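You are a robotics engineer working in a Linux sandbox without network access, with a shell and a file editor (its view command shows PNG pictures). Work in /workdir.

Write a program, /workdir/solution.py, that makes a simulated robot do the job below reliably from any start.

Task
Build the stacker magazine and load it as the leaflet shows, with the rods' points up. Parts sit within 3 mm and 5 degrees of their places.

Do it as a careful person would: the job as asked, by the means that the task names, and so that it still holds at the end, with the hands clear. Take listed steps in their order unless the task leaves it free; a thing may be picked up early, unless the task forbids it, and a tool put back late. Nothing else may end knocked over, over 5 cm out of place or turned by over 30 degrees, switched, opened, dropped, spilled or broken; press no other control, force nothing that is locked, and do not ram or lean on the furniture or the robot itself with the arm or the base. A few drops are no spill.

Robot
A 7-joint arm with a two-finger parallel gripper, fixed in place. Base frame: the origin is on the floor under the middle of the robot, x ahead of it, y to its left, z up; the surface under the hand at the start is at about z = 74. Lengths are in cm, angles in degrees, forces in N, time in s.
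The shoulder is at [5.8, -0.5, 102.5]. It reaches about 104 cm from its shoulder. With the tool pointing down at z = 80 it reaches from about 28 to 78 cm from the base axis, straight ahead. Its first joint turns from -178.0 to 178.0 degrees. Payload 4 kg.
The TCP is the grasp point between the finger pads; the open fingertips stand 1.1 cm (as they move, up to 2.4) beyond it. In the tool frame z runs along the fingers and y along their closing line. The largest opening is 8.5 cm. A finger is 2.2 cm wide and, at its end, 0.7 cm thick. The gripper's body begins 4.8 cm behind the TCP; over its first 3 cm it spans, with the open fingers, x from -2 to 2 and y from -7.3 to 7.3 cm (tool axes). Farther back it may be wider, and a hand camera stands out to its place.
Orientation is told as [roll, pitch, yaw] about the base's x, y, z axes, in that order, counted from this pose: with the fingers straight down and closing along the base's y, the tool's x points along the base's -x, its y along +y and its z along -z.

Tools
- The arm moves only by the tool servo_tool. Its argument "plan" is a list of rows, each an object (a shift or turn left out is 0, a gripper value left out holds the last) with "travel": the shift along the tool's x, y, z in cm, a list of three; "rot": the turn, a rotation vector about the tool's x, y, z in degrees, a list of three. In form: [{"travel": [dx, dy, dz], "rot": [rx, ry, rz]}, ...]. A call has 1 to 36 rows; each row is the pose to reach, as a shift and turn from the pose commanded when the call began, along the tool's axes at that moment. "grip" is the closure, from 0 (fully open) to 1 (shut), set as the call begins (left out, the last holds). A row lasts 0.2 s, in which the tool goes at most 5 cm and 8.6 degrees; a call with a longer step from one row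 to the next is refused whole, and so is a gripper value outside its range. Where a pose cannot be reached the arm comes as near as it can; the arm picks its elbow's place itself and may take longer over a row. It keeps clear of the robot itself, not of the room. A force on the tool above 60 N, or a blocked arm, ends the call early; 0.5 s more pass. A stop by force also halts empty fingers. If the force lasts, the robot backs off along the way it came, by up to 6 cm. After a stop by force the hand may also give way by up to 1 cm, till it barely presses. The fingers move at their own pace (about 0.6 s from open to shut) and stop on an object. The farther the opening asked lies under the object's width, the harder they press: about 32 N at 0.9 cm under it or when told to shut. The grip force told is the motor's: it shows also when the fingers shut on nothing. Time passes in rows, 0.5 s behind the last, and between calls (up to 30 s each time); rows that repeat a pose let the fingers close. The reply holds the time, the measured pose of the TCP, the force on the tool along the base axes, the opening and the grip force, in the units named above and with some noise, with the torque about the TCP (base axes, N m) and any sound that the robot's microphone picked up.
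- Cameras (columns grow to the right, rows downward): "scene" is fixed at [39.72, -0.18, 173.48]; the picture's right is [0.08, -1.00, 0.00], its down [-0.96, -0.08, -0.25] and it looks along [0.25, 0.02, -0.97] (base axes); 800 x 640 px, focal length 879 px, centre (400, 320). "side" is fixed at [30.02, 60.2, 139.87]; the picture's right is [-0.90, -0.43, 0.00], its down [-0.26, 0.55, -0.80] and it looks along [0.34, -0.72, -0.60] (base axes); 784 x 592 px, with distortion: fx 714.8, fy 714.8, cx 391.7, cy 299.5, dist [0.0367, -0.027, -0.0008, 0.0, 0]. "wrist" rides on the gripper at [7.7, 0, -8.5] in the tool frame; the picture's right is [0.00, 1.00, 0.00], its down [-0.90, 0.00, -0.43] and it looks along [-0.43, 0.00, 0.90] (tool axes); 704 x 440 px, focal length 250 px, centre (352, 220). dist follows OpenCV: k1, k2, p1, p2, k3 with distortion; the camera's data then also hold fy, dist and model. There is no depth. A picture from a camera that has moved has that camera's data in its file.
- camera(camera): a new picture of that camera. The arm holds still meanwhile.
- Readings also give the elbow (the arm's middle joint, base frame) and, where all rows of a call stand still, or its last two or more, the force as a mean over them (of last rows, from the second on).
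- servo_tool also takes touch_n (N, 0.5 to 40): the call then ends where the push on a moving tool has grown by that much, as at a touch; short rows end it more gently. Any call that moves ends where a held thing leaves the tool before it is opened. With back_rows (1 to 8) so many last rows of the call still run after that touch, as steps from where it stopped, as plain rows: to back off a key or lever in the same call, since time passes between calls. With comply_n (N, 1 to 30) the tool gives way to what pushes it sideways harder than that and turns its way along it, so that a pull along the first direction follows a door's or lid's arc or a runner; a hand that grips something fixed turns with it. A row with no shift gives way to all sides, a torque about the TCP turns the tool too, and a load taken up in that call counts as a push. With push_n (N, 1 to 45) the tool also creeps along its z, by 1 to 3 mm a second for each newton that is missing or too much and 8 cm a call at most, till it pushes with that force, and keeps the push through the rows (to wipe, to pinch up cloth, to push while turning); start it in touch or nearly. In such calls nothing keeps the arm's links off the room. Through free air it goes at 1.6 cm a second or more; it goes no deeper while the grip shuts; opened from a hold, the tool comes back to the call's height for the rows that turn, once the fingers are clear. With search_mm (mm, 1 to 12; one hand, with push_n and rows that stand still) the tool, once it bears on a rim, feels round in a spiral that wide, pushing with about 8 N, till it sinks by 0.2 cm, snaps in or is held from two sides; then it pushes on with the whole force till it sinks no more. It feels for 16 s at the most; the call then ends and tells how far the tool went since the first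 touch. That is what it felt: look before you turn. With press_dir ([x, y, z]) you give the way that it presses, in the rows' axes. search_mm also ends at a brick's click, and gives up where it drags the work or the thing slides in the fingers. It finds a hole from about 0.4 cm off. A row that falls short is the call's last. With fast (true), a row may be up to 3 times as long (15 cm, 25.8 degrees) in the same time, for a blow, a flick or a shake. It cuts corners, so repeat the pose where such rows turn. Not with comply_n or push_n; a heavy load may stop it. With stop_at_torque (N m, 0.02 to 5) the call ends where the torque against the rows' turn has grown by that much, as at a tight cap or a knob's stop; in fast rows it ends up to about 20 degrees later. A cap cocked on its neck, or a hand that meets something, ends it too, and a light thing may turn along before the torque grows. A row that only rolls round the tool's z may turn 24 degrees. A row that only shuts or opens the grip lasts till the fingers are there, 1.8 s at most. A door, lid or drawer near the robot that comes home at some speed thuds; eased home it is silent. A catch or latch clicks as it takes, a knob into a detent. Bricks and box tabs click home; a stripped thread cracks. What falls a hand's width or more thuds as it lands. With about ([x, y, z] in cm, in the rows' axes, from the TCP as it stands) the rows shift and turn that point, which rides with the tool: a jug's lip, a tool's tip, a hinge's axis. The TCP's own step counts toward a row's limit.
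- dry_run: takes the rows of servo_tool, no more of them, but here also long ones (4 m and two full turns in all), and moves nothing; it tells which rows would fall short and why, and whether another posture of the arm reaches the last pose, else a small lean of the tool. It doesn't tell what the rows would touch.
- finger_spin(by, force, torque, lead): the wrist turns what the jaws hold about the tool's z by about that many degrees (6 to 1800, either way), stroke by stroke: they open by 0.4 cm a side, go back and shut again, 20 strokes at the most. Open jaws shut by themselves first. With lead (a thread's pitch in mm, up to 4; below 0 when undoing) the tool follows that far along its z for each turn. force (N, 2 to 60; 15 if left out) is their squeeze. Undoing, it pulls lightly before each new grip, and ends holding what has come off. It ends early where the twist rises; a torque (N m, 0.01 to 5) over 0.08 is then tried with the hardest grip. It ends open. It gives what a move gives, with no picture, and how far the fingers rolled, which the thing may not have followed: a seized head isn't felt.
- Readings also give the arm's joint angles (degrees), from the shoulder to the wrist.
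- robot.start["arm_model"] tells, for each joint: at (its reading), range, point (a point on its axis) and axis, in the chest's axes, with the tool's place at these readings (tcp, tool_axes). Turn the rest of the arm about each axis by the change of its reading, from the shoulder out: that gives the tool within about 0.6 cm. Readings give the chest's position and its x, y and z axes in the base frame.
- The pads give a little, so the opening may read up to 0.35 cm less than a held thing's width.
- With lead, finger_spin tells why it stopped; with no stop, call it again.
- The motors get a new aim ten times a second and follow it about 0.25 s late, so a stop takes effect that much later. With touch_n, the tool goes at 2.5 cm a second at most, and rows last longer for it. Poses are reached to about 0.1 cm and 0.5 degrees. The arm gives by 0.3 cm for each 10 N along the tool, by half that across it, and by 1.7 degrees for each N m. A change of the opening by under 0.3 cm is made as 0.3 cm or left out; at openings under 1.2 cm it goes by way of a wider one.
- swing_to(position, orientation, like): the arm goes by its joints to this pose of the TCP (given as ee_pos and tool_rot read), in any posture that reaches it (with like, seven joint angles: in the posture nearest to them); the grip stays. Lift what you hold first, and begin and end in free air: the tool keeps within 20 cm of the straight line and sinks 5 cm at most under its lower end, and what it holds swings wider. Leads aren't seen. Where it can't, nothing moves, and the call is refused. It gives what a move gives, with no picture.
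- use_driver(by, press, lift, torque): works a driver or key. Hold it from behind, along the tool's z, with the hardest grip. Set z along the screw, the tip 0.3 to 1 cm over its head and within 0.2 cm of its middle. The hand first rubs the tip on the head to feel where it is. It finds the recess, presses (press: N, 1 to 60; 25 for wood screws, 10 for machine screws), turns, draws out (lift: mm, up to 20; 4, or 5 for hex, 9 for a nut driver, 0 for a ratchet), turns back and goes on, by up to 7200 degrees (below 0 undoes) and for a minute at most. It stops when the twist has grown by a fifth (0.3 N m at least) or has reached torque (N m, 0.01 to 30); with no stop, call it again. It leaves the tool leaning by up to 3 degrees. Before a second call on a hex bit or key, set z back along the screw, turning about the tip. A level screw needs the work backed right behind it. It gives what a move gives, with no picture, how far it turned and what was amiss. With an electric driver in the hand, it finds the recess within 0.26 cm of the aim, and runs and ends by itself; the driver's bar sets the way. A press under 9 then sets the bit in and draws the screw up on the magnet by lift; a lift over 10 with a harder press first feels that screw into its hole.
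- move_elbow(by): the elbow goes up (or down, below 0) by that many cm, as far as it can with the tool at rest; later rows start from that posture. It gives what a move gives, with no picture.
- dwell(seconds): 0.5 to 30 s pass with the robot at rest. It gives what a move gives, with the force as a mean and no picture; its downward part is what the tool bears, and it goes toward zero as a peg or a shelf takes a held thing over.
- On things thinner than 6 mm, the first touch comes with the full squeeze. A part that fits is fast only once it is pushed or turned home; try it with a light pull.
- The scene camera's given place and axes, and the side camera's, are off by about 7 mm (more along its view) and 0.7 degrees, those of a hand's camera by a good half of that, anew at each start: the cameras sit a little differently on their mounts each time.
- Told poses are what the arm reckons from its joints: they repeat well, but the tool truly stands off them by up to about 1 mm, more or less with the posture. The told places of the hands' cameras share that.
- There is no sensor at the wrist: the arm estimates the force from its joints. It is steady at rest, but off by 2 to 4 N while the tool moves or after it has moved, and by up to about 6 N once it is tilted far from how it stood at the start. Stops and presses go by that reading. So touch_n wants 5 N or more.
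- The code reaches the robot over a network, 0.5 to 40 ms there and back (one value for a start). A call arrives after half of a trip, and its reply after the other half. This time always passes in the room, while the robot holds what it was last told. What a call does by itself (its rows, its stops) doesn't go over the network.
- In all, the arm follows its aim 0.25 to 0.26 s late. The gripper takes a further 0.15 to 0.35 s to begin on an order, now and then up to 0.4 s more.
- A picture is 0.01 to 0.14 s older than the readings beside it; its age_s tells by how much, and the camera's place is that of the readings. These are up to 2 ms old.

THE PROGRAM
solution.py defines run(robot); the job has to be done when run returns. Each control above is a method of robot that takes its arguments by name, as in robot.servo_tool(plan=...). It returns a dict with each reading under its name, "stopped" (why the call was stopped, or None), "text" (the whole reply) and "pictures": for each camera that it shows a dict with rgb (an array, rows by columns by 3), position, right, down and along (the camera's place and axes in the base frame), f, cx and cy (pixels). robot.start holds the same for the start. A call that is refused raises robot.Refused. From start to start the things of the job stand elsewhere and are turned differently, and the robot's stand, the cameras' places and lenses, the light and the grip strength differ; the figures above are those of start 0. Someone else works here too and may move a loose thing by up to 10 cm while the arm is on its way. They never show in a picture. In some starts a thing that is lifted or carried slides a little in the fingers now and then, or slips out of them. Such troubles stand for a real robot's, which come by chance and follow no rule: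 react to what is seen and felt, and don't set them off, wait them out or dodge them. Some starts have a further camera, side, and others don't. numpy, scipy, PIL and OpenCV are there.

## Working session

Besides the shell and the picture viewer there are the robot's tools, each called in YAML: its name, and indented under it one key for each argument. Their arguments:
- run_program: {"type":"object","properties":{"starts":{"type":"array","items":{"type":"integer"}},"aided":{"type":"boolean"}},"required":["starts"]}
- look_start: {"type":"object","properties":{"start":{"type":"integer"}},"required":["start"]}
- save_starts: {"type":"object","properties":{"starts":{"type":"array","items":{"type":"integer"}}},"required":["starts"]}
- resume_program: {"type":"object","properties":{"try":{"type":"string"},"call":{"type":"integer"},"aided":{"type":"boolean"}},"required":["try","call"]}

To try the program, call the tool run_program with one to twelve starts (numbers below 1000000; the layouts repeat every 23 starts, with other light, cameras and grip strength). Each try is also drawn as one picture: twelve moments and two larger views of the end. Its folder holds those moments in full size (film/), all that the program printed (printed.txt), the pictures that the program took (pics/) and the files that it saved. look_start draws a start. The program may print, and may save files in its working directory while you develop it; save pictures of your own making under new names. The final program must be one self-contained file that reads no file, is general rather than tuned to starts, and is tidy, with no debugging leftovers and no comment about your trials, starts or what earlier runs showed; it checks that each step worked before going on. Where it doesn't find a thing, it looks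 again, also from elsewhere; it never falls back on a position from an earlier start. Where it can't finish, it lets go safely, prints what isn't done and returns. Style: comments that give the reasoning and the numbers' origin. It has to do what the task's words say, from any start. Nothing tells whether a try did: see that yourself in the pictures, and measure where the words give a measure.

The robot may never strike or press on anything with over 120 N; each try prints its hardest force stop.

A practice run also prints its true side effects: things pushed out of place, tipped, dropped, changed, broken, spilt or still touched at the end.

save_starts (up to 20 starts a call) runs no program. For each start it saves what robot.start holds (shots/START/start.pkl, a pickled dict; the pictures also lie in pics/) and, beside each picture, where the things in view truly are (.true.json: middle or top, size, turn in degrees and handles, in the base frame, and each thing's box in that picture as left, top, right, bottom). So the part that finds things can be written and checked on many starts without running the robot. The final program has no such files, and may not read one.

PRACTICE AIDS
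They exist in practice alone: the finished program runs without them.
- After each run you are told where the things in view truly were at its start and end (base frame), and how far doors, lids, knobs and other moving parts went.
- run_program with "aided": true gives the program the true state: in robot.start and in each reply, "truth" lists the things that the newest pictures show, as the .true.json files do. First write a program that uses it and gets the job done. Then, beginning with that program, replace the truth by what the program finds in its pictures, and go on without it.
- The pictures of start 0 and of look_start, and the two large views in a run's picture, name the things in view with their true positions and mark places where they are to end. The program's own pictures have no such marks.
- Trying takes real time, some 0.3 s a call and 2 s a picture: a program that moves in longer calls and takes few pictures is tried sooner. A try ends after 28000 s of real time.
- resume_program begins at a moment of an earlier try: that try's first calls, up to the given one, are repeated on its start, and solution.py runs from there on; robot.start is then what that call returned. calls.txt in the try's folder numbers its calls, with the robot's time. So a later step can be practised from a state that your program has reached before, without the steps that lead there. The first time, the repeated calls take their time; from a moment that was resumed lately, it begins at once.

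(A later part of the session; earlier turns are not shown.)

```bash
cd /workdir && cat src/a_geometry.py src/b_vision.py
```

```text
"""Builds the stacker magazine and loads it, in the leaflet's order.

Six rods go into the base, points up; the lift plate goes down over them; then each of the two
pockets between the rods gets a slug, a spacer disc and a second slug.

Everything is measured with the wrist camera, whose mount is first calibrated on the base. Each
part is looked at again just before it is gripped, once more in the fingers just before it is put
down, and a last time after it is let go. Lengths are in cm, angles in degrees, forces in N.
"""
from contextlib import suppress
from dataclasses import dataclass, replace
from itertools import count, cycle, product

import cv2
import numpy as np
from numpy.linalg import inv, norm
from scipy.ndimage import map_coordinates
from scipy.optimize import least_squares, minimize
from scipy.spatial import cKDTree
from scipy.spatial.transform import Rotation

# --------------------------------------------------------------------------------------------
# Frames (4 x 4 matrices)
# --------------------------------------------------------------------------------------------

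UP = np.array([0.0, 0.0, 1.0])


def frame(position=(0, 0, 0), turn=(0, 0, 0)):
    """The frame at a position, turned by a rotation vector."""
    pose = np.eye(4)
    pose[:3, :3] = Rotation.from_rotvec(turn, degrees=True).as_matrix()
    pose[:3, 3] = position
    return pose


def turn_of(pose):
    return Rotation.from_matrix(pose[:3, :3]).as_rotvec(degrees=True)


def place_of(pose):
    return pose[:3, 3].copy()


def heading_of(pose):
    """Where a frame's x axis points, seen from above."""
    return np.degrees(np.arctan2(pose[1, 0], pose[0, 0]))


def lean_of(pose):
    """The angle between a frame's z axis and the vertical."""
    return np.degrees(np.arccos(min(1.0, abs(pose[2, 2]))))


def raised(pose, by):
    return frame(by * UP) @ pose


def at_height(pose, z):
    return raised(pose, z - pose[2, 3])


def placed(pose, position):
    return frame(position - place_of(pose)) @ pose


def turned_like(pose, other):
    """The pose, or the same turned by half a circle, whichever is nearer to the other."""
    return pose if pose[:3, 0] @ other[:3, 0] >= 0 else pose @ frame(turn=180 * UP)


def carry(pose, points):
    return np.asarray(points, float) @ pose[:3, :3].T + pose[:3, 3]


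def apart(a, b):
    """The level distance between two frames."""
    return norm(a[:2, 3] - b[:2, 3])


def wrapped(angle):
    return (angle + 180) % 360 - 180


# --------------------------------------------------------------------------------------------
# The parts
# --------------------------------------------------------------------------------------------

@dataclass(frozen=True)
class Shape:
    """An upright block or cylinder. Its frame lies in the middle of its top, x along its length."""
    name: str
    colour: str
    length: float
    width: float
    height: float
    round: bool = False
    shiny: bool = False     # shiny sides mirror the table, so that only the top's rim shows

    def rim(self):
        """Points round the top's rim, and their outward normals."""
        if self.round:
            angle = np.arange(0, 2 * np.pi, np.pi / 24)
            normals = np.c_[np.cos(angle), np.sin(angle), 0 * angle]
            return normals * self.width / 2, normals
        points, normals = [], []
        a, b = self.length / 2, self.width / 2
        for side in (-1, 1):
            for x in np.linspace(0.4 - a, a - 0.4, 30):
                points.append((x, side * b, 0))
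                normals.append((0, side, 0))
            for y in np.linspace(0.4 - b, b - 0.4, 16):
                points.append((side * a, y, 0))
                normals.append((side, 0, 0))
        return np.array(points, float), np.array(normals, float)

    def top(self):
        """Points all over the top, 5 mm apart at most."""
        x, y = (np.linspace(-size / 2, size / 2, int(size / 0.5) + 2) for size in (self.length, self.width))
        points = np.array(list(product(x, y, [0.0])))
        return points[norm(points, axis=1) <= self.width / 2] if self.round else points

    def outside(self, x, y):
        """How far these points lie outside its plan; below 0 inside."""
        if self.round:
            return np.hypot(x, y) - self.width / 2
        return np.maximum(abs(x) - self.length / 2, abs(y) - self.width / 2)

    def hull(self):
        """Points round the top and round the underside."""
        points = self.rim()[0]
        if not self.round:
            points = corners([((-self.length / 2, self.length / 2), (-self.width / 2, self.width / 2), (0.0,))])
        return np.r_[points, points - self.height * UP]


@dataclass
class Thing:
    shape: Shape
    pose: np.ndarray


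# Sizes as measured on the parts.
BASE = Shape("base", "steel", 22.0, 9.6, 2.6, shiny=True)
RACK = Shape("rod block", "blue", 13.2, 8.8, 3.0)
PLATE = Shape("lift plate", "black", 20.0, 5.7, 0.8)
SLUG = Shape("slug", "steel", 5.0, 5.0, 2.0, round=True, shiny=True)
DISC = Shape("spacer disc", "orange", 5.0, 5.0, 0.8, round=True)
ROD = Shape("rod", "steel", 1.2, 1.2, 8.6, round=True, shiny=True)
# A lying rod counts as a bar, x towards its foot. It is "laid out" if it lies free and its point is known.
FALLEN_ROD = Shape("fallen rod", "gleam", ROD.height, ROD.width, ROD.width)
LAID_OUT_ROD = replace(FALLEN_ROD, name="laid-out rod")
ROD_IN_BAR = frame((-ROD.height / 2, 0, -ROD.width / 2), (0, -90, 0))
LEAFLET = Shape("leaflet", "paper", 42.0, 4.0, 0.0)     # the strip along its foot

TABLE_Z = 74.0
REST_HEIGHT = 1.2           # the wooden rests under the discs and the plate
LEAFLET_SLOPE = 62.0
BASE_HOLES = [(x, y) for x in (-5.2, 0.0, 5.2) for y in (-1.8, 1.8)]
BASE_HOLE_RADIUS, BASE_HOLE_DEPTH, BASE_HOLE_CHAMFER = 0.63, 1.8, 0.07
RACK_HOLES = [(x, y) for x in (-4.6, 0.0, 4.6) for y in (-2.4, 2.4)]
RACK_HOLE_DEPTH = 2.4
POCKETS = (-2.6, 2.6)       # midway between the pairs of rods

# --------------------------------------------------------------------------------------------
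# The arm and the hand
# --------------------------------------------------------------------------------------------

SHOULDER = np.array([6.0, 0.0, 102.5])      # from the arm model, as is the next line
WRIST_TO_TCP = 30.95
REACH = 72.3                # shoulder to wrist with the elbow still bent by 20 degrees
NEAREST = 24.0              # and with the elbow folded as far as it goes, plus 2 cm
MOST_TWIST = 140.0          # the last joint turns by 175 degrees; the elbow's swing takes the rest
FULL_OPENING = 8.5
HAND_DOWN = np.diag([1.0, -1.0, -1.0, 1.0])
CAMERA_BLOCK = ((2.0, 10.0), (-3.0, 3.0), (-12.0, -7.3))
WRIST_BLOCK = ((-4.5, 4.5), (-4.5, 4.5), (-WRIST_TO_TCP, -9.0))


def hand_at(position, heading, pitch=0.0):
    """The hand pointing down with its camera towards heading; pitch swings the tips that way."""
    return frame(position, heading * UP) @ HAND_DOWN @ frame(turn=(0, pitch, 0))


def wrist_of(hand):
    """Where the wrist is for this pose of the hand, seen from the shoulder."""
    return carry(hand, (0, 0, -WRIST_TO_TCP)) - SHOULDER


def bearing_of(hand):
    x, y, _ = wrist_of(hand)
    return np.degrees(np.arctan2(y, x))


def twist_of(hand):
    """The hand's heading against the arm's bearing, which is about the last joint's angle."""
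    return wrapped(heading_of(hand) - bearing_of(hand))


def in_reach(hand):
    return NEAREST <= norm(wrist_of(hand)) <= REACH and abs(twist_of(hand)) <= MOST_TWIST


def within_reach(hand):
    """The pose, drawn in towards the shoulder as far as it has to be."""
    x, y, z = wrist_of(hand)
    excess = max(0.0, 1 - np.sqrt((REACH - 0.5) ** 2 - z ** 2) / np.hypot(x, y))
    return frame((-excess * x, -excess * y, 0)) @ hand


def outwards(point):
    return np.degrees(np.arctan2(point[1], point[0] - SHOULDER[0]))


def hand_over(point, heading=None):
    """The hand at a point, heading outwards unless told otherwise, and as upright as its reach allows."""
    hands = [hand_at(point, outwards(point) if heading is None else heading, pitch) for pitch in range(0, 50, 10)]
    return next((hand for hand in hands if in_reach(at_height(hand, max(point[2], 90)))), within_reach(hands[0]))


def fingertip(opening):
    """How far the tips stand beyond the TCP: they swing on 5.7 cm links, 1.1 cm when wide open."""
    return np.sqrt(5.715 ** 2 - (opening / 2 - 0.5) ** 2) - 3.21


def hand_blocks(opening):
    """The fingers, their links and the palm as blocks (x, y and z ranges in the tool's frame)."""
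    pad, tip = opening / 2, fingertip(opening)
    blocks = [((-2.0, 2.0), (-7.3, 7.3), (-9.0, -4.8))]
    for side in (-1, 1):
        for half_width, inner, outer, start, end in ((1.1, 0.0, 0.75, 0.0, 1.2),
                                                     (1.1, 0.0, 1.45, 1.2, 3.9),
                                                     (1.9, 0.1, 3.1, 3.9, 7.5)):
            blocks.append(((-half_width, half_width), (side * (pad + inner), side * (pad + outer)),
                           (tip - end, tip - start)))
    return blocks


def corners(blocks):
    return np.array([corner for block in blocks for corner in product(*block)])

# --------------------------------------------------------------------------------------------
# Seeing
# --------------------------------------------------------------------------------------------

RIDGE = 0.3         # a lying rod gleams: its core is at least this much brighter than its flanks
GLEAM_DEPTH = 0.45  # and seems to lie this far under its top


def ramp(value, zero, one):
    return np.clip((value - zero) / (one - zero), 0, 1)


def colour_maps(rgb, clear):
    """How well each pixel fits each colour, from 0 to 1.

    Colours are log ratios to the table's green, which takes out exposure and colour cast. Against
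    it, grey is 0.14 less green; warmth (red over blue) is -0.9 for the rod block, -0.1 for the
    plate, 0.04 for steel, 0.23 for the floor, 0.6 for wood and 1.3 for the discs; and the plate
    is 0.9 darker.
    """
    red, green, blue = np.log(cv2.GaussianBlur(rgb, (0, 0), 0.9) + 4).transpose(2, 0, 1)
    light, grey, warm = green, (red + blue) / 2 - green, red - blue
    plain = clear & (abs(warm) < 0.3) & (light > 3.9)
    table = plain & (grey < np.percentile(grey[plain], 8) + 0.05)
    light, grey, warm = (v - np.median(v[table]) for v in (light, grey, warm))
    detail = np.log(rgb[..., 1] + 4) - green       # what the blur took out
    not_green = ramp(grey, 0.05, 0.10)
    neutral = ramp(warm, -0.35, -0.22) * ramp(warm, 0.21, 0.13)
    return {"table": ramp(abs(grey), 0.09, 0.05) * ramp(abs(warm), 0.2, 0.12),
            "steel": not_green * neutral * ramp(light, -0.8, -0.55),
            "black": not_green * neutral * ramp(light, -0.45, -0.65),
            "paper": not_green * ramp(light, -0.7, -0.4),
            "gleam": np.maximum(light + detail + 3 * np.minimum(grey, 0.14) - 2 * np.maximum(abs(warm) - 0.25, 0), -0.2),
            "blue": ramp(warm, -0.35, -0.55),
            "wood": ramp(warm, 0.33, 0.43) * ramp(warm, 0.95, 0.8) * ramp(grey, -0.06, 0.0),
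            "orange": ramp(warm, 0.7, 0.95) * ramp(grey, 0.0, -0.08)}


class View:
    """A picture of the wrist camera; mount is the camera's frame in the hand's."""

    def __init__(self, picture, hand, opening, mount):
        self.rgb = np.asarray(picture["rgb"], np.float32)
        self.focal = picture["f"]
        self.centre = np.array([picture["cx"], picture["cy"]]) - 0.5
        self.hand, self.camera = hand, hand @ mount
        self.clear = np.ones(self.rgb.shape[:2], np.float32)     # 0 where the table is hidden
        for block in hand_blocks(opening):
            self.hide(carry(hand, corners([block])))
        self.colours = colour_maps(self.rgb, self.clear > 0)
        self.smooth = cv2.GaussianBlur(self.rgb, (0, 0), 0.6)

    def hide(self, points):
        outline = cv2.convexHull(np.round(self.pixels(points)).astype(np.int32))
        cv2.fillConvexPoly(self.clear, outline, 0)
        cv2.polylines(self.clear, [outline], True, 0, 4)

    def pixels(self, points, camera=None):
        local = carry(inv(self.camera if camera is None else camera), points)
        return local[..., :2] / np.maximum(local[..., 2:], 0.1) * self.focal + self.centre

    @staticmethod
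    def sample(image, pixels, order=1):
        return map_coordinates(image, [pixels[..., 1], pixels[..., 0]], order=order)

    def rim(self, thing):
        """The rim's points, their normals and their numbers.

        A matt side that faces the camera shows its upper or its lower edge, as the light falls,
        so there each point is listed twice.
        """
        points, normals = thing.shape.rim()
        eye = carry(inv(thing.pose), place_of(self.camera))
        facing = np.flatnonzero((((eye - points) * normals).sum(axis=1) > 0) & (not thing.shape.shiny))
        numbers = np.r_[np.arange(len(points)), facing]
        return np.r_[points, points[facing] - thing.shape.height * UP], normals[numbers], numbers

    def edges(self, pose, points, normals, colour, window):
        """Seeks an edge across each rim point, within so many pixels, with the colour inside it.

        Gives the edge's pixels, the directions across it, which points are in view, and which of
        those have an edge.
        """
        middle = self.pixels(carry(pose, points))
        along = self.pixels(carry(pose, points + 0.01 * np.cross(UP, normals))) - middle
        across = along[:, ::-1] * (1, -1) / (norm(along, axis=1)[:, None] + 1e-9)
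        outward = self.pixels(carry(pose, points + 0.01 * normals)) - middle
        across *= np.sign((outward * across).sum(axis=1))[:, None]
        steps = np.arange(-window - 0.5, window + 0.51, 0.25)
        line = middle[:, None] + steps[None, :, None] * across[:, None]
        profile = np.stack([self.sample(self.smooth[..., c], line) for c in range(3)], axis=-1)
        rise = norm(profile[:, 4:] - profile[:, :-4], axis=-1)      # over one pixel
        line = line[:, 2:-2]
        inside = self.sample(self.colours[colour], line - 2.5 * across[:, None])
        outside = self.sample(self.colours[colour], line + 2.5 * across[:, None])
        weight = (0.15 + inside) * (1.5 - outside)
        peak = np.zeros_like(rise, bool)
        peak[:, 1:-1] = (rise[:, 1:-1] >= rise[:, :-2]) & (rise[:, 1:-1] > rise[:, 2:])
        rows, best = np.arange(len(points)), np.argmax(peak * rise * weight, axis=1)
        # The edge's middle is the centre of the rise within a pixel of its peak.
        share = np.maximum(rise - 0.6 * rise[rows, best][:, None], 0) + 1e-9
        share *= abs(np.arange(rise.shape[1]) - best[:, None]) <= 4
        found = (line * share[..., None]).sum(axis=1) / share.sum(axis=1)[:, None]
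        visible = np.minimum(self.sample(self.clear, middle - 2 * across),
                             self.sample(self.clear, middle + 2 * across)) > 0.99
        good = visible & peak[rows, best] & (rise[rows, best] > 6) & (inside[rows, best] > 0.2)
        return found, across, visible, good

    def across_rod(self, pose, along, aside):
        """The gleam on lines across a lying rod, and which of the lines are in view."""
        axis = carry(pose, np.outer(along, (1, 0, 0)) - GLEAM_DEPTH * UP)
        side = np.cross(pose[:3, 0], axis[0] - place_of(self.camera))
        pixels = self.pixels(axis[:, None] + np.outer(aside, side / norm(side)))
        return self.sample(self.colours["gleam"], pixels), self.sample(self.clear, pixels).min(axis=1) > 0.99


def fit(thing, views, slack, error=0.3):
    """Moves a thing's rim onto the edges in the views. Gives the thing and its support.

    slack is how far it is expected to be off along and about its own axes (0 holds that one), and
    error how far off the rim may be at first. The support is the share of the rim in view that
    lies on an edge, taken for the worse of the thing's two directions: long sides alone don't
    tell where a block ends.
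    """
    slack = np.array(slack, float)
    free = slack > 0

    def posed(values):
        change = np.zeros(6)
        change[free] = values
        return thing.pose @ frame(change[:3], change[3:])

    def misses(values):
        pose = posed(values)
        return np.concatenate([((view.pixels(carry(pose, points)) - found) * across).sum(axis=1)
                               for view, points, found, across in matches])

    facings = thing.shape.rim()[1][:, :2] ** 2
    values = np.zeros(free.sum())
    for share in (1.0, 0.6, 0.3, 0.0, 0.0):
        now, matches, matched, in_view = Thing(thing.shape, posed(values)), [], [], 0
        for index, view in enumerate(views):
            scale = view.focal / norm(place_of(now.pose) - place_of(view.camera))
            points, normals, numbers = view.rim(now)
            found, across, visible, good = view.edges(now.pose, points, normals, thing.shape.colour,
                                                      np.ceil(2 + share * error * scale))
            matches.append((view, points[good], found[good], across[good]))
            matched += list(index * len(facings) + numbers[good])
            in_view += facings[np.unique(numbers[visible])].sum(axis=0)
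        if len(matched) < 10:
            return thing, 0.0
        values = least_squares(lambda v: np.r_[misses(v), 0.3 * v / slack[free]], values,
                               loss="soft_l1" if share else "cauchy", f_scale=0.5, max_nfev=20).x
    hits = facings[np.unique(np.array(matched)[abs(misses(values)) < 0.9]) % len(facings)].sum(axis=0)
    return Thing(thing.shape, posed(values)), min(hits / np.maximum(in_view, 0.3 * facings.sum(axis=0)))


def fit_gleam(rod, views, slack):
    """Moves a lying rod onto its gleam, as it has no sharp edges. Gives the rod and its support.

    The support is the share of its length that is brighter than both flanks, less the share of
    the stretches beyond its ends that is so too.
    """
    slack = np.multiply(slack, (1, 1, 1, 0, 1, 1))      # it has no roll to speak of
    free = slack > 0
    along = np.arange(-5.7, 5.8, 0.2)
    inside = abs(along) < rod.shape.length / 2

    def posed(values):
        change = np.zeros(6)
        change[free] = values * slack[free]
        return rod.pose @ frame(change[:3], change[3:])

    def support(pose, full):
        ridges, weights = [], []
        for view in views:
            gleam, visible = view.across_rod(pose, along, (-0.7, -0.5, -0.25, 0.0, 0.25, 0.5, 0.7))
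            flank = np.maximum(gleam[:, :2].min(axis=1), gleam[:, 5:].min(axis=1))
            ridges.append(ramp(gleam[:, 2:5].mean(axis=1) - flank, 0, full))
            weights.append(visible / norm(place_of(pose) - place_of(view.camera)) ** 2)
        ridge = np.average(ridges, axis=0, weights=np.add(weights, 1e-9)) * np.any(weights, axis=0)
        return ridge[inside].mean() - 0.5 * ridge[~inside].mean()

    # With a higher ceiling the score peaks on the core, instead of being level all over the rod.
    values = minimize(lambda v: 0.005 * v @ v - support(posed(v), 4 * RIDGE), np.zeros(free.sum()), method="Nelder-Mead",
                      options={"initial_simplex": 0.4 * np.eye(free.sum() + 1, free.sum()),
                               "xatol": 0.03, "fatol": 0.003}).x
    return Thing(rod.shape, posed(values)), support(posed(values), RIDGE)


def bluntness(rod, view):
    """By how much a lying rod's shoulders show more at its +x end than at the other, seen from above.

    Over its last 5 mm the point is under 9 mm wide, and the foot 12 mm. On the bare table this
    gives about 0.5 if the foot lies towards +x, and -0.5 if the point does.
    """
    def fullness(end):
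        along = end * np.arange(2.0, 5.0, 0.05)
        gleam, visible = view.across_rod(rod.pose, along, np.arange(-0.8, 0.81, 0.05))
        width = ramp(gleam, 0.15, 0.45).sum(axis=1)
        width /= max(np.median(width[:20]), 1e-3)
        last = np.flatnonzero(np.r_[True, width[1:] > 0.25])[-1]
        return width[max(0, last - 14):last - 3].mean() if visible.all() and last > 30 else np.nan

    return np.nan_to_num(fullness(1) - fullness(-1))


def recognise(guesses, views, error=0.5):
    """Fits a thing to the views, and gives it and its support.

    Height and lean show only faintly in the size and shape of a rim. So they are taken from the
    first guess, unless a later one, or leaving them free, fits clearly better.
    """
    shape = guesses[0].shape
    turn = 0 if shape.round else 3
    tries = [(guess, (1, 1, 0, 0, 0, turn)) for guess in guesses]
    if shape not in (BASE, RACK):
        tries.append((guesses[-1], (1, 1, 0.7, 8, 8, turn)))
    best, most = guesses[0], 0.0
    for guess, slack in tries:
        if most < 0.87:
            found, support = fit_gleam(guess, views, slack) if shape is FALLEN_ROD else fit(guess, views, slack, error)
            if support > most + 0.13:
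                best, most = found, support
    return best, most


def plan_view(views, colour, z, centre, half, step):
    """The colour's map on the level z, averaged over the views: the map, where it is known, and its grid."""
    x, y = (c + np.arange(-h, h + step / 2, step) for c, h in zip(centre, np.broadcast_to(half, 2)))
    grid = np.stack([*np.meshgrid(x, y), np.full((len(y), len(x)), z)], axis=-1)
    total, weight = np.zeros((2, len(y), len(x)), np.float32)
    for view in views:
        pixels = view.pixels(grid)
        nearness = view.sample(view.clear, pixels) / norm(grid - place_of(view.camera), axis=-1) ** 2
        total += nearness * view.sample(view.colours[colour], pixels)
        weight += nearness
    return total / np.maximum(weight, 1e-9), (weight > 1e-9).astype(np.float32), grid


def footprint(shape, heading, step, margin=0.0, shift=(0.0, 0.0)):
    """The shape's plan, grown by a margin, as a filter. shift counts along and across it."""
    size = int((np.hypot(shape.length, shape.width) / 2 + 1.5 * max(margin, 2.0) + norm(shift)) / step)
    cells = np.arange(-size, size + 1) * step
    x, y = np.meshgrid(cells, cells)
    cos, sin = np.cos(np.radians(heading)), np.sin(np.radians(heading))
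    outside = shape.outside(x * cos + y * sin - shift[0], y * cos - x * sin - shift[1])
    return ramp(outside - margin, step / 2, -step / 2).astype(np.float32)


def mean_over(kernel, image):
    return cv2.filter2D(image, -1, kernel / kernel.sum(), borderType=cv2.BORDER_CONSTANT)


def patch_score(shape, heading, step, level, known):
    """High where the shape's colour fills its outline and not the band round it."""
    inner = footprint(shape, heading, step)
    band = footprint(shape, heading, step, min(1.2, shape.width / 3)) - inner
    inside, around = (mean_over(kernel, level * known) / np.maximum(mean_over(kernel, known), 1e-3)
                      for kernel in (inner, band))
    return (inside - around) * ramp(mean_over(inner, known), 0.3, 0.7)


def ridge_score(shape, heading, step, level, known):
    """High where a line is brighter than both its flanks for the shape's length, and no farther."""
    def strip(image, length, width, *shift):
        return mean_over(footprint(replace(shape, length=length, width=width), heading, step, shift=shift), image)

    level = np.where(known > 0, level, 3)
    flank = np.maximum(*(np.minimum(*(strip(level, 1.2, 0.15, 0, side * aside) for aside in (0.5, 0.7))) for side in (-1, 1)))
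    ridge = known * ramp(strip(level, 1.2, 0.5, 0, 0) - flank, 0, RIDGE)
    beyond = np.maximum(strip(ridge, 1.5, 0.2, -5.7, 0), strip(ridge, 1.5, 0.2, 5.7, 0))
    return strip(ridge, shape.length - 1, 0.2, 0, 0) - 0.5 * beyond


def spot(shape, views, z, centre, half, least=0.45):
    """Rough places of a shape whose top is at the height z, best first."""
    is_rod = shape is FALLEN_ROD
    step = 0.15 if is_rod else min(0.4, shape.width / 14)
    level, known, grid = plan_view(views, shape.colour, z - GLEAM_DEPTH * is_rod, centre[:2],
                                   np.add(half, shape.length / 2 + 1.2), step)
    headings = [0] if shape.round else range(-180, 0, 4)
    scores = [(ridge_score if is_rod else patch_score)(shape, heading, step, level, known) for heading in headings]
    score, heading = np.max(scores, axis=0), np.take(headings, np.argmax(scores, axis=0))
    score[(abs(grid[..., :2] - centre[:2]) > np.add(half, step)).any(axis=-1)] = 0
    things = []
    while score.max() > least and len(things) < 8:
        cell = np.unravel_index(score.argmax(), score.shape)
        things.append(Thing(shape, at_height(frame(grid[cell], heading[cell] * UP), z)))
        score[norm(grid - grid[cell], axis=-1) < 0.45 * (shape.length + shape.width)] = 0
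    return things


def calibrate(mount, base, views, z_slack=0.15):
    """Refines the camera's mount and the base's pose together, from the base's rim and holes.

    Gives both, and the base's support. The views take the new mount.
    """
    points, normals = BASE.rim()
    circle = np.array([(np.cos(a), np.sin(a), 0) for a in np.arange(0, 6.28, np.pi / 6)])
    holes = np.concatenate([(x, y, -BASE_HOLE_CHAMFER) + BASE_HOLE_RADIUS * circle for x, y in BASE_HOLES])
    points, normals = np.r_[points, holes], np.r_[normals, -np.tile(circle, (6, 1))]
    on_rim = np.arange(len(points)) < len(points) - len(holes)
    # The mount is good to 4 mm and 0.4 degrees. The last unknown is by how much blur makes a
    # bright face look larger, in pixels.
    slack = np.array([0.4, 0.4, 0.4, 0.5, 0.5, 0.5, 2, 2, z_slack, 5, 0.3])

    def unpack(v):
        v = v * slack
        return mount @ frame(v[:3], v[3:6]), base.pose @ frame(v[6:9], v[9] * UP)

    def misses(v):
        camera, pose = unpack(v)
        return np.concatenate([
            ((view.pixels(carry(pose, points[good]), view.hand @ camera) - found[good]) * across[good])
            .sum(axis=1) + v[10] * slack[10] for view, found, across, good in matches])

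    values = np.zeros(len(slack))
    for window in (16, 10, 6, 3, 2, 2):
        camera, pose = unpack(values)
        matches = []
        for view in views:
            view.camera = view.hand @ camera
            found, across, _, good = view.edges(pose, points, normals, "steel", window)
            matches.append((view, found, across, good & (on_rim | (window <= 3))))
        values = least_squares(lambda v: np.r_[misses(v), 0.5 * v], values, loss="soft_l1", f_scale=0.4).x
    camera, pose = unpack(values)
    for view in views:
        view.camera = view.hand @ camera
    return camera, Thing(BASE, pose), fit(Thing(BASE, pose), views, (1, 1, 0, 0, 0, 1), 0.1)[1]
```

```bash
cd /workdir && cat src/c_arm.py src/d_planning.py src/e_bench.py
```

```text
# --------------------------------------------------------------------------------------------
# Moving
# --------------------------------------------------------------------------------------------

class Mishap(Exception):
    """A step went wrong in a way that a fresh look and another try may mend."""


class Unfinished(Exception):
    """The job can't go on."""


CLEAR_Z = 84.5      # 1.1 cm over the points of the seated rods, the tallest things on the table


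def lifted(hand, held=None):
    """The hand raised until it, and the thing that it holds, pass over the rods."""
    points = corners(hand_blocks(0.0 if held is None else held.shape.width) + [CAMERA_BLOCK])
    if held is not None:
        points = np.r_[points, carry(held.pose, held.shape.hull())]
    return raised(hand, max(0.0, CLEAR_Z - carry(hand, points)[:, 2].min()))


class Arm:
    """Takes the hand to poses in the base frame, and keeps track of what it holds."""

    def __init__(self, robot):
        self.robot = robot
        self.held = None        # a Thing in the hand's frame
        self.is_shut = False
        self.read(robot.start)
        self.aim = self.pose    # the commanded pose, from which a call's rows count
        picture = robot.start["pictures"]["wrist"]
        camera = frame(picture["position"])
        camera[:3, :3] = np.transpose([picture[axis] for axis in ("right", "down", "along")])
        self.mount = inv(self.pose) @ camera

    def read(self, reply):
        turn = Rotation.from_euler("xyz", reply["tool_rot"], degrees=True)
        self.pose = frame(reply["ee_pos"], turn.as_rotvec(degrees=True)) @ np.diag([-1, 1, -1, 1])
        self.opening = reply["gripper_width"]
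        self.last_joint = reply["joint angles"][-1]

    def look(self):
        picture = self.robot.camera(camera="wrist")["pictures"]["wrist"]
        return View(picture, self.pose, self.opening, self.mount)

    def servo(self, poses, **options):
        """Runs one call through these poses. Tells whether it was stopped early."""
        steps = [inv(self.aim) @ pose for pose in poses]
        reply = self.robot.servo_tool(plan=[{"travel": place_of(step).tolist(), "rot": turn_of(step).tolist()}
                                            for step in steps], **options)
        self.read(reply)
        stopped = bool(reply["stopped"]) or norm(place_of(self.pose) - place_of(poses[-1])) > 1.0
        self.aim = self.pose if stopped else poses[-1]
        if self.held and self.opening < self.held.shape.width - 0.6:
            name, self.held = self.held.shape.name, None
            raise Mishap(f"the {name} slipped out of the fingers")
        return stopped

    def path(self, goal, step):
        """Poses from the aim to the goal, in rows of at most step cm and 8 degrees.

        The hand turns the way that keeps the last joint in range. The wrist, not the TCP, goes
        straight over the table, so that all poses between two reachable ones are reachable too.
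        """
        start = self.aim
        twist = self.last_joint + wrapped(twist_of(start) - self.last_joint)
        turn = twist_of(goal) + bearing_of(goal) - twist - bearing_of(start)
        lean = turn_of(inv(frame(turn=turn * UP) @ start) @ goal)

        def pose_at(share):
            pose = frame(turn=share * turn * UP) @ start @ frame(turn=share * lean)
            pose[:3, 3] += (1 - share) * wrist_of(start) + share * wrist_of(goal) - wrist_of(pose)
            return at_height(pose, (1 - share) * start[2, 3] + share * goal[2, 3])

        for rows in count(1):
            poses = [pose_at(share) for share in np.linspace(0, 1, rows + 1)]
            if rows * 8 >= abs(turn) + norm(lean) and all(
                    norm(place_of(a) - place_of(b)) <= step for a, b in zip(poses, poses[1:])):
                return poses[1:]

    def follow(self, goal, step, rest=0, **options):
        """Goes to the goal and rests there for so many rows, unless it is stopped. Tells whether it was."""
        poses = self.path(goal, step) + [goal] * rest
        # A call has 36 rows at most, and its turn has to stay under half a circle.
        per_call = 36 if abs(twist_of(goal) - self.last_joint) < 60 else 20
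        return any(self.servo(poses[first:first + per_call], **options)
                   for first in range(0, len(poses), per_call))

    def move(self, goal, step=4.5):
        """Goes through free air. A picture may be 0.14 s old, so the arm is given time to settle."""
        if self.follow(goal, step, rest=2):
            raise Mishap("the arm was stopped on its way")
        # After a stop the commanded pose is known only roughly. Readings in free air scatter
        # round it by half a millimetre, so each of them draws the estimate a little closer.
        error = inv(self.aim) @ self.pose
        self.aim = self.aim @ frame(0.25 * place_of(error), 0.25 * turn_of(error))

    def lower(self, goal, step=0.5, touch=8.0):
        """Goes down to the goal or to a touch. Tells how far above the goal the hand ended."""
        if self.follow(goal, step, touch_n=touch):
            self.aim = at_height(goal, self.pose[2, 3])
        return self.pose[2, 3] - goal[2, 3]

    def rise(self, step=3.0):
        goal = lifted(self.aim, self.held)
        if goal[2, 3] > self.aim[2, 3] + 0.3:
            self.move(goal, step)

    def travel(self, goal):
        """Goes up clear of everything, and over to the goal or the place above it."""
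        self.rise()
        goal = lifted(goal, self.held)
        poses = self.path(goal, 4.5)
        halfway = poses[len(poses) // 2]
        if lifted(halfway, self.held)[2, 3] > halfway[2, 3] + 0.5:     # a turn swings something down
            self.move(lifted(halfway, self.held))
        self.move(goal)

    def open_to(self, opening):
        self.held, self.is_shut = None, opening == 0
        self.servo([self.aim], grip=1 - opening / FULL_OPENING)

# --------------------------------------------------------------------------------------------
# Choosing how to hold a part
# --------------------------------------------------------------------------------------------

@dataclass(frozen=True)
class Handling:
    depths: tuple       # how far the fingertips go below the part's top, best first
    take: float         # the opening on the way down to the part
    leave: float        # the opening that lets it go between the rods
    headings: tuple = tuple(range(0, 360, 15))
    pitches: tuple = (0, 10, 20, 30, 40)
    shifts: tuple = (0,)
    rolls: tuple = (0,)


HANDLING = {
    # A rod is held over the pads' whole length, so that it can't swivel.
    ROD: Handling((3.8,), 2.6, 2.4),
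    # On the 8 mm parts the tips stay 1 mm above the underside, clear of what the part is put on.
    PLATE: Handling((0.7, 0.5, 0.35), 7.0, 6.6, (0, 180), shifts=(0, -1.5, 1.5, -3, 3), rolls=(0, -3, 3)),
    DISC: Handling((0.7, 0.5), 6.6, 6.0),
    SLUG: Handling((1.3,), 6.8, 6.0),
    FALLEN_ROD: Handling((0.85,), 2.0, 2.0, (0, 180), shifts=(0, -1, 1, -2, 2, -3, 3, -4, 4), rolls=(0, -8, 8)),
    # The hand takes it slantwise behind its point, and stands it up by leaning the other way.
    LAID_OUT_ROD: Handling((1.1,), 2.0, 2.0, (0,), pitches=(50,), shifts=(-1.8,))}


def grips(shape):
    """Ways to hold a part, as (cost, the hand's pose in the part's frame).

    The hand is best upright, in the middle and deep. Pitching it brings the wrist nearer to the
    shoulder; the part then sits towards the fingertips' lower corner.
    """
    ways = HANDLING[shape]
    for heading, pitch, depth, shift, roll in product(ways.headings, ways.pitches, ways.depths, ways.shifts, ways.rolls):
        to_corner = 0.02 * pitch
        sunk = depth - (1.1 - to_corner) * np.sin(np.radians(pitch))
        yield (0.12 * pitch + 0.4 * abs(shift) + 8 * (ways.depths[0] - depth) + 0.7 * abs(roll),
               frame((shift, 0, -sunk), (roll, 0, 0)) @ hand_at((0, 0, 0), heading, pitch)
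               @ frame((to_corner, 0, -fingertip(shape.width))))


def solid(thing):
    """Points over a thing's top and down its sides, to the table."""
    top = carry(thing.pose, thing.shape.top())
    rim = carry(thing.pose, thing.shape.rim()[0])
    return np.concatenate([top] + [rim - depth * UP for depth in np.arange(0, top[:, 2].max() - TABLE_Z, 0.7)])


def clearance(hand, opening, obstacles):
    """The least gap between the hand and the obstacles' points.

    The points go down to the table, so this holds for the hand's way down from above too.
    """
    ranges = np.sort(hand_blocks(opening) + [CAMERA_BLOCK, WRIST_BLOCK], axis=-1)
    points = carry(inv(hand), obstacles)
    points = points[(abs(points[:, :2]) < 12).all(axis=1)][:, None]
    outside = np.maximum(np.maximum(ranges[..., 0] - points, points - ranges[..., 1]), 0)
    return norm(outside, axis=-1).min(initial=np.inf)


def awkwardness(hand, held, opening, obstacles, table_z):
    """The cost of a pose at which the fingers have this opening or hold a thing; infinite where it won't do."""
    if not (in_reach(hand) and in_reach(lifted(hand, held))):
        return np.inf
    openings = (opening, held.shape.width) if held else (opening,)
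    if min(carry(hand, corners(hand_blocks(w) + [CAMERA_BLOCK]))[:, 2].min() for w in openings) < table_z:
        return np.inf
    gap = min(clearance(hand, w, obstacles) for w in openings)
    return np.inf if gap < 0.25 else 2 * max(0.0, 1 - gap) ** 2 + 0.003 * abs(twist_of(hand))


def grip_options(thing, obstacles, table_z):
    """The grips for which there is room, cheapest first."""
    options = [(cost + awkwardness(thing.pose @ grip, Thing(thing.shape, inv(grip)), HANDLING[thing.shape].take,
                                   obstacles, table_z), grip) for cost, grip in grips(thing.shape)]
    return sorted((option for option in options if option[0] < np.inf), key=lambda option: option[0])


def overlap(thing, obstacles):
    """How many of the obstacles' points lie in a thing or over it."""
    x, y, z = carry(inv(thing.pose), obstacles).T
    return np.count_nonzero((thing.shape.outside(x, y) < -0.25) & (z > 0.5 - thing.shape.height))


def settled(thing, obstacles, table_z):
    """The thing lying level on whatever is under its middle."""
    under = obstacles[norm(obstacles[:, :2] - thing.pose[:2, 3], axis=1) < 0.4, 2]
    top = under.max(initial=table_z) + thing.shape.height
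    return Thing(thing.shape, frame((*thing.pose[:2, 3], top), heading_of(thing.pose) * UP))


def drags(shape):
    """Ways to drag a part, shortest first: its shifts cm by cm. A rod goes only lengthwise, or it would roll."""
    for length, heading in product((2, 4, 6, 9, 12, 15), range(0, 360, 180 if shape is FALLEN_ROD else 45)):
        yield [frame(carry(frame(turn=heading * UP), (x, 0, 0))) for x in range(length + 1)]


def presses(shape):
    """Poses, in a part's frame, in which the shut fingers bear on its top."""
    spots = product((0, -2, 2, -3.2, 3.2, -4.2, 4.2), (0, -0.6, 0.6)) if shape is FALLEN_ROD else [(0, 0)]
    for (x, y), pitch, heading in product(spots, (0, 10, -10, 20, -20), range(0, 360, 90)):
        yield hand_at((x, y, 0), heading, pitch) @ frame((0, 0, -fingertip(0.0)))


def seats(shape, place):
    """All poses in which a part sits in a place; it may be turned about its own axis."""
    return [place @ frame(turn=turn * UP) for turn in range(0, 360, 15 if shape.round else 180)]

# --------------------------------------------------------------------------------------------
# What is where
# --------------------------------------------------------------------------------------------

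TABLE_MIDDLE, TABLE_HALF = np.array([62.0, 3.0]), (34.0, 55.0)      # the arm's working area
STOCK = {ROD: 6, PLATE: 1, SLUG: 4, DISC: 2}
SEEN = 0.6          # a real rim has at least this share of it on edges, look-alikes have less


def lying(shape):
    """The shape that a part shows when it has been dropped."""
    return FALLEN_ROD if shape is ROD else shape


class Bench:
    """The things on the table, as last seen."""

    def __init__(self):
        self.z = TABLE_Z
        self.base = self.rack = None
        self.slots = []                     # the rod block's holes that have a rod
        self.loose = []
        self.fitted = []                    # what is in the magazine, in the base's frame
        self.rests = self.leaflet = np.empty((0, 3))        # points over them
        self.table = self.grid = None       # where the table is, on a 1 cm grid

    def things(self):
        blocks = [self.base, self.rack, *map(self.rod_in, self.slots)] if self.rack else [self.base]
        return blocks + self.loose + list(map(self.in_place, self.fitted))

    def levels(self, shape, dropped=False):
        """The heights of a thing's top when it lies flat.

        What was dropped may lie on any other thing, but only the plate on the rods' points.
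        """
        floors = [self.z, self.z + REST_HEIGHT][:1 + (dropped or shape in (PLATE, DISC))]
        for thing in self.things() if dropped else []:
            top = thing.pose[2, 3]
            if min(abs(top - floor) for floor in floors) > 0.3 and (thing.shape is not ROD or shape is PLATE):
                floors.append(top)
        return [floor + shape.height for floor in floors]

    def search(self, shape, views, centre=TABLE_MIDDLE, half=TABLE_HALF, dropped=False):
        """The things of a shape that are not in their places yet, best first."""
        found = [recognise([guess], views, 0.8)
                 for z in self.levels(shape, dropped) for guess in spot(shape, views, z, centre, half)]
        things = []
        for thing, support in sorted(found, key=lambda pair: -pair[1]):
            if support > SEEN and lean_of(thing.pose) < 40 and all(apart(thing.pose, o.pose) > 3 for o in things):
                things.append(thing)
        return [thing for thing in things if not self.in_magazine(thing)]

    def refresh(self, thing, views):
        """Updates a thing's pose from the views; someone may have moved it by 10 cm. Tells if it was seen."""
        flat = [Thing(thing.shape, frame((*thing.pose[:2, 3], z), heading_of(thing.pose) * UP))
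                for z in self.levels(thing.shape) if abs(z - thing.pose[2, 3]) < 0.6]
        found, support = recognise(flat + [thing], views)
        if support < SEEN + 0.1 or apart(found.pose, thing.pose) > 0.8:
            others = [other for other in self.loose if other is not thing and other.shape is thing.shape]
            near = [new for new in self.search(thing.shape, views, place_of(thing.pose), 12)
                    if all(apart(new.pose, other.pose) > 3 for other in others)]
            if near:
                found = min(near, key=lambda new: apart(new.pose, thing.pose))
            elif support < SEEN:
                return False
        thing.pose = turned_like(found.pose, thing.pose)
        return True

    def in_magazine(self, thing):
        return any(part.shape is thing.shape and norm(place_of(self.in_place(part).pose) - place_of(thing.pose)) < 1.5
                   for part in self.fitted)

    def note_fitted(self, part):
        self.fitted.append(part)
        self.loose = [thing for thing in self.loose if not self.in_magazine(thing)]

    def missing(self, shape):
        """How many parts of a shape are not accounted for."""
        return STOCK[shape] - sum(thing.shape in (shape, lying(shape)) for thing in self.things())

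    def take_stock(self, views):
        """Finds everything anew in views of the whole table."""
        for block in ("base", "rack"):
            known = getattr(self, block)
            for thing in self.search(BASE if block == "base" else RACK, views)[:1]:
                setattr(self, block, Thing(thing.shape, turned_like(thing.pose, known.pose)) if known else thing)
        self.slots = [slot for slot in RACK_HOLES if self.rack and not any(self.is_empty(slot, view) for view in views)]
        self.loose = [thing for shape in (PLATE, SLUG, DISC) for thing in self.search(shape, views)]
        self.rests = self.find_rests(views)
        if not len(self.leaflet):
            self.leaflet = self.find_leaflet(views)
        green, _, self.grid = plan_view(views, "table", self.z, TABLE_MIDDLE, TABLE_HALF, 1.0)
        self.table = cv2.morphologyEx(np.float32(green > 0.5), cv2.MORPH_CLOSE, np.ones((15, 15)))     # under things too
        for shape in STOCK:
            for thing in self.search(lying(shape), views, dropped=True) if self.missing(shape) > 0 else []:
                is_known = any(other.shape is shape and apart(other.pose, thing.pose) < 3 for other in self.loose)
                if self.missing(shape) > 0 and not is_known and self.is_over_table(thing.pose[None, :, 3]):
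                    self.loose.append(thing)

    def is_empty(self, slot, view):
        """An empty hole is at most a third as bright as the block round it, a rod's foot two thirds."""
        hole, around = (view.pixels(carry(self.rack.pose, radius * ROD.rim()[1] + (*slot, 0))) for radius in (0.3, 1.2))
        blue = view.smooth[..., 2]
        return (view.sample(view.clear, around).min() > 0.99
                and np.median(view.sample(blue, hole)) < 0.46 * np.median(view.sample(blue, around)))

    def find_rests(self, views):
        wood, _, grid = plan_view(views, "wood", self.z + REST_HEIGHT, TABLE_MIDDLE, TABLE_HALF, 0.4)
        points = grid[wood > 0.5]
        # Where a disc's orange blends into the green, it passes for wood.
        for disc in (thing for thing in self.loose if thing.shape is DISC):
            points = points[norm(points[:, :2] - disc.pose[:2, 3], axis=1) > DISC.width / 2 + 0.8]
        return points - 0.3 * UP    # so that a fingertip just above a rest counts as clear

    def find_leaflet(self, views):
        """Points over the leaflet, which stands behind the base and leans away."""
        behind = place_of(self.base.pose) + (22, 0, 0)
        for foot in spot(LEAFLET, views, self.z, behind, (10, 20), least=0.3)[:1]:
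            away = np.sign(foot.pose[0, 1])
            return carry(foot.pose, [(x, away * (z / np.tan(np.radians(LEAFLET_SLOPE)) - 2.5), z)
                                     for x in range(-24, 25) for z in range(28)])
        return np.empty((0, 3))

    def rod_in(self, slot):
        return Thing(ROD, self.rack.pose @ frame((*slot, ROD.height - RACK_HOLE_DEPTH)))

    def in_place(self, part):
        return Thing(part.shape, self.base.pose @ part.pose)

    def hide_fitted(self, view, z):
        """Masks what stands in the magazine above a height."""
        for thing in map(self.in_place, self.fitted):
            if thing.pose[2, 3] > z + 0.1:
                view.hide(np.maximum(carry(thing.pose, thing.shape.hull()), (-np.inf, -np.inf, z)))

    def obstacles(self, but=None):
        others = [thing for thing in self.things() if not (but and np.allclose(thing.pose, but.pose))]
        return np.concatenate([self.rests, self.leaflet, *map(solid, others)])

    def lies_free(self, thing):
        """Whether it lies flat on the table with nothing within 1.5 cm."""
        gaps = cKDTree(self.obstacles(but=thing)[:, :2]).query(carry(thing.pose, thing.shape.top())[:, :2])[0]
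        return abs(thing.pose[2, 3] - self.z - thing.shape.height) < 0.05 and lean_of(thing.pose) < 1 and gaps.min() > 1.5

    def is_over_table(self, points):
        """Whether the points are over the open table: not beyond its edge, nor on the leaflet."""
        return cKDTree(self.grid[self.table > 0][:, :2]).query(points[..., :2])[0].max() < 1.2

    def free_places(self, shape):
        """Poses on the bare table where there is room for a part and an upright hand reaches it."""
        bare = self.table * np.float32(cKDTree(self.obstacles()[:, :2]).query(self.grid[..., :2])[0] > 1.0)
        margin = 3.0 if shape is FALLEN_ROD else 1.0        # a rod may roll a little
        places = []
        for heading in [0] if shape.round else range(0, 180, 30):
            fits = mean_over(footprint(shape, heading, 1.0, margin), bare) > 0.995
            places += [frame(point + shape.height * UP, heading * UP) for point in self.grid[::2, ::2][fits[::2, ::2]]
                       if in_reach(hand_at(point + 18 * UP, outwards(point)))]
        return places
```

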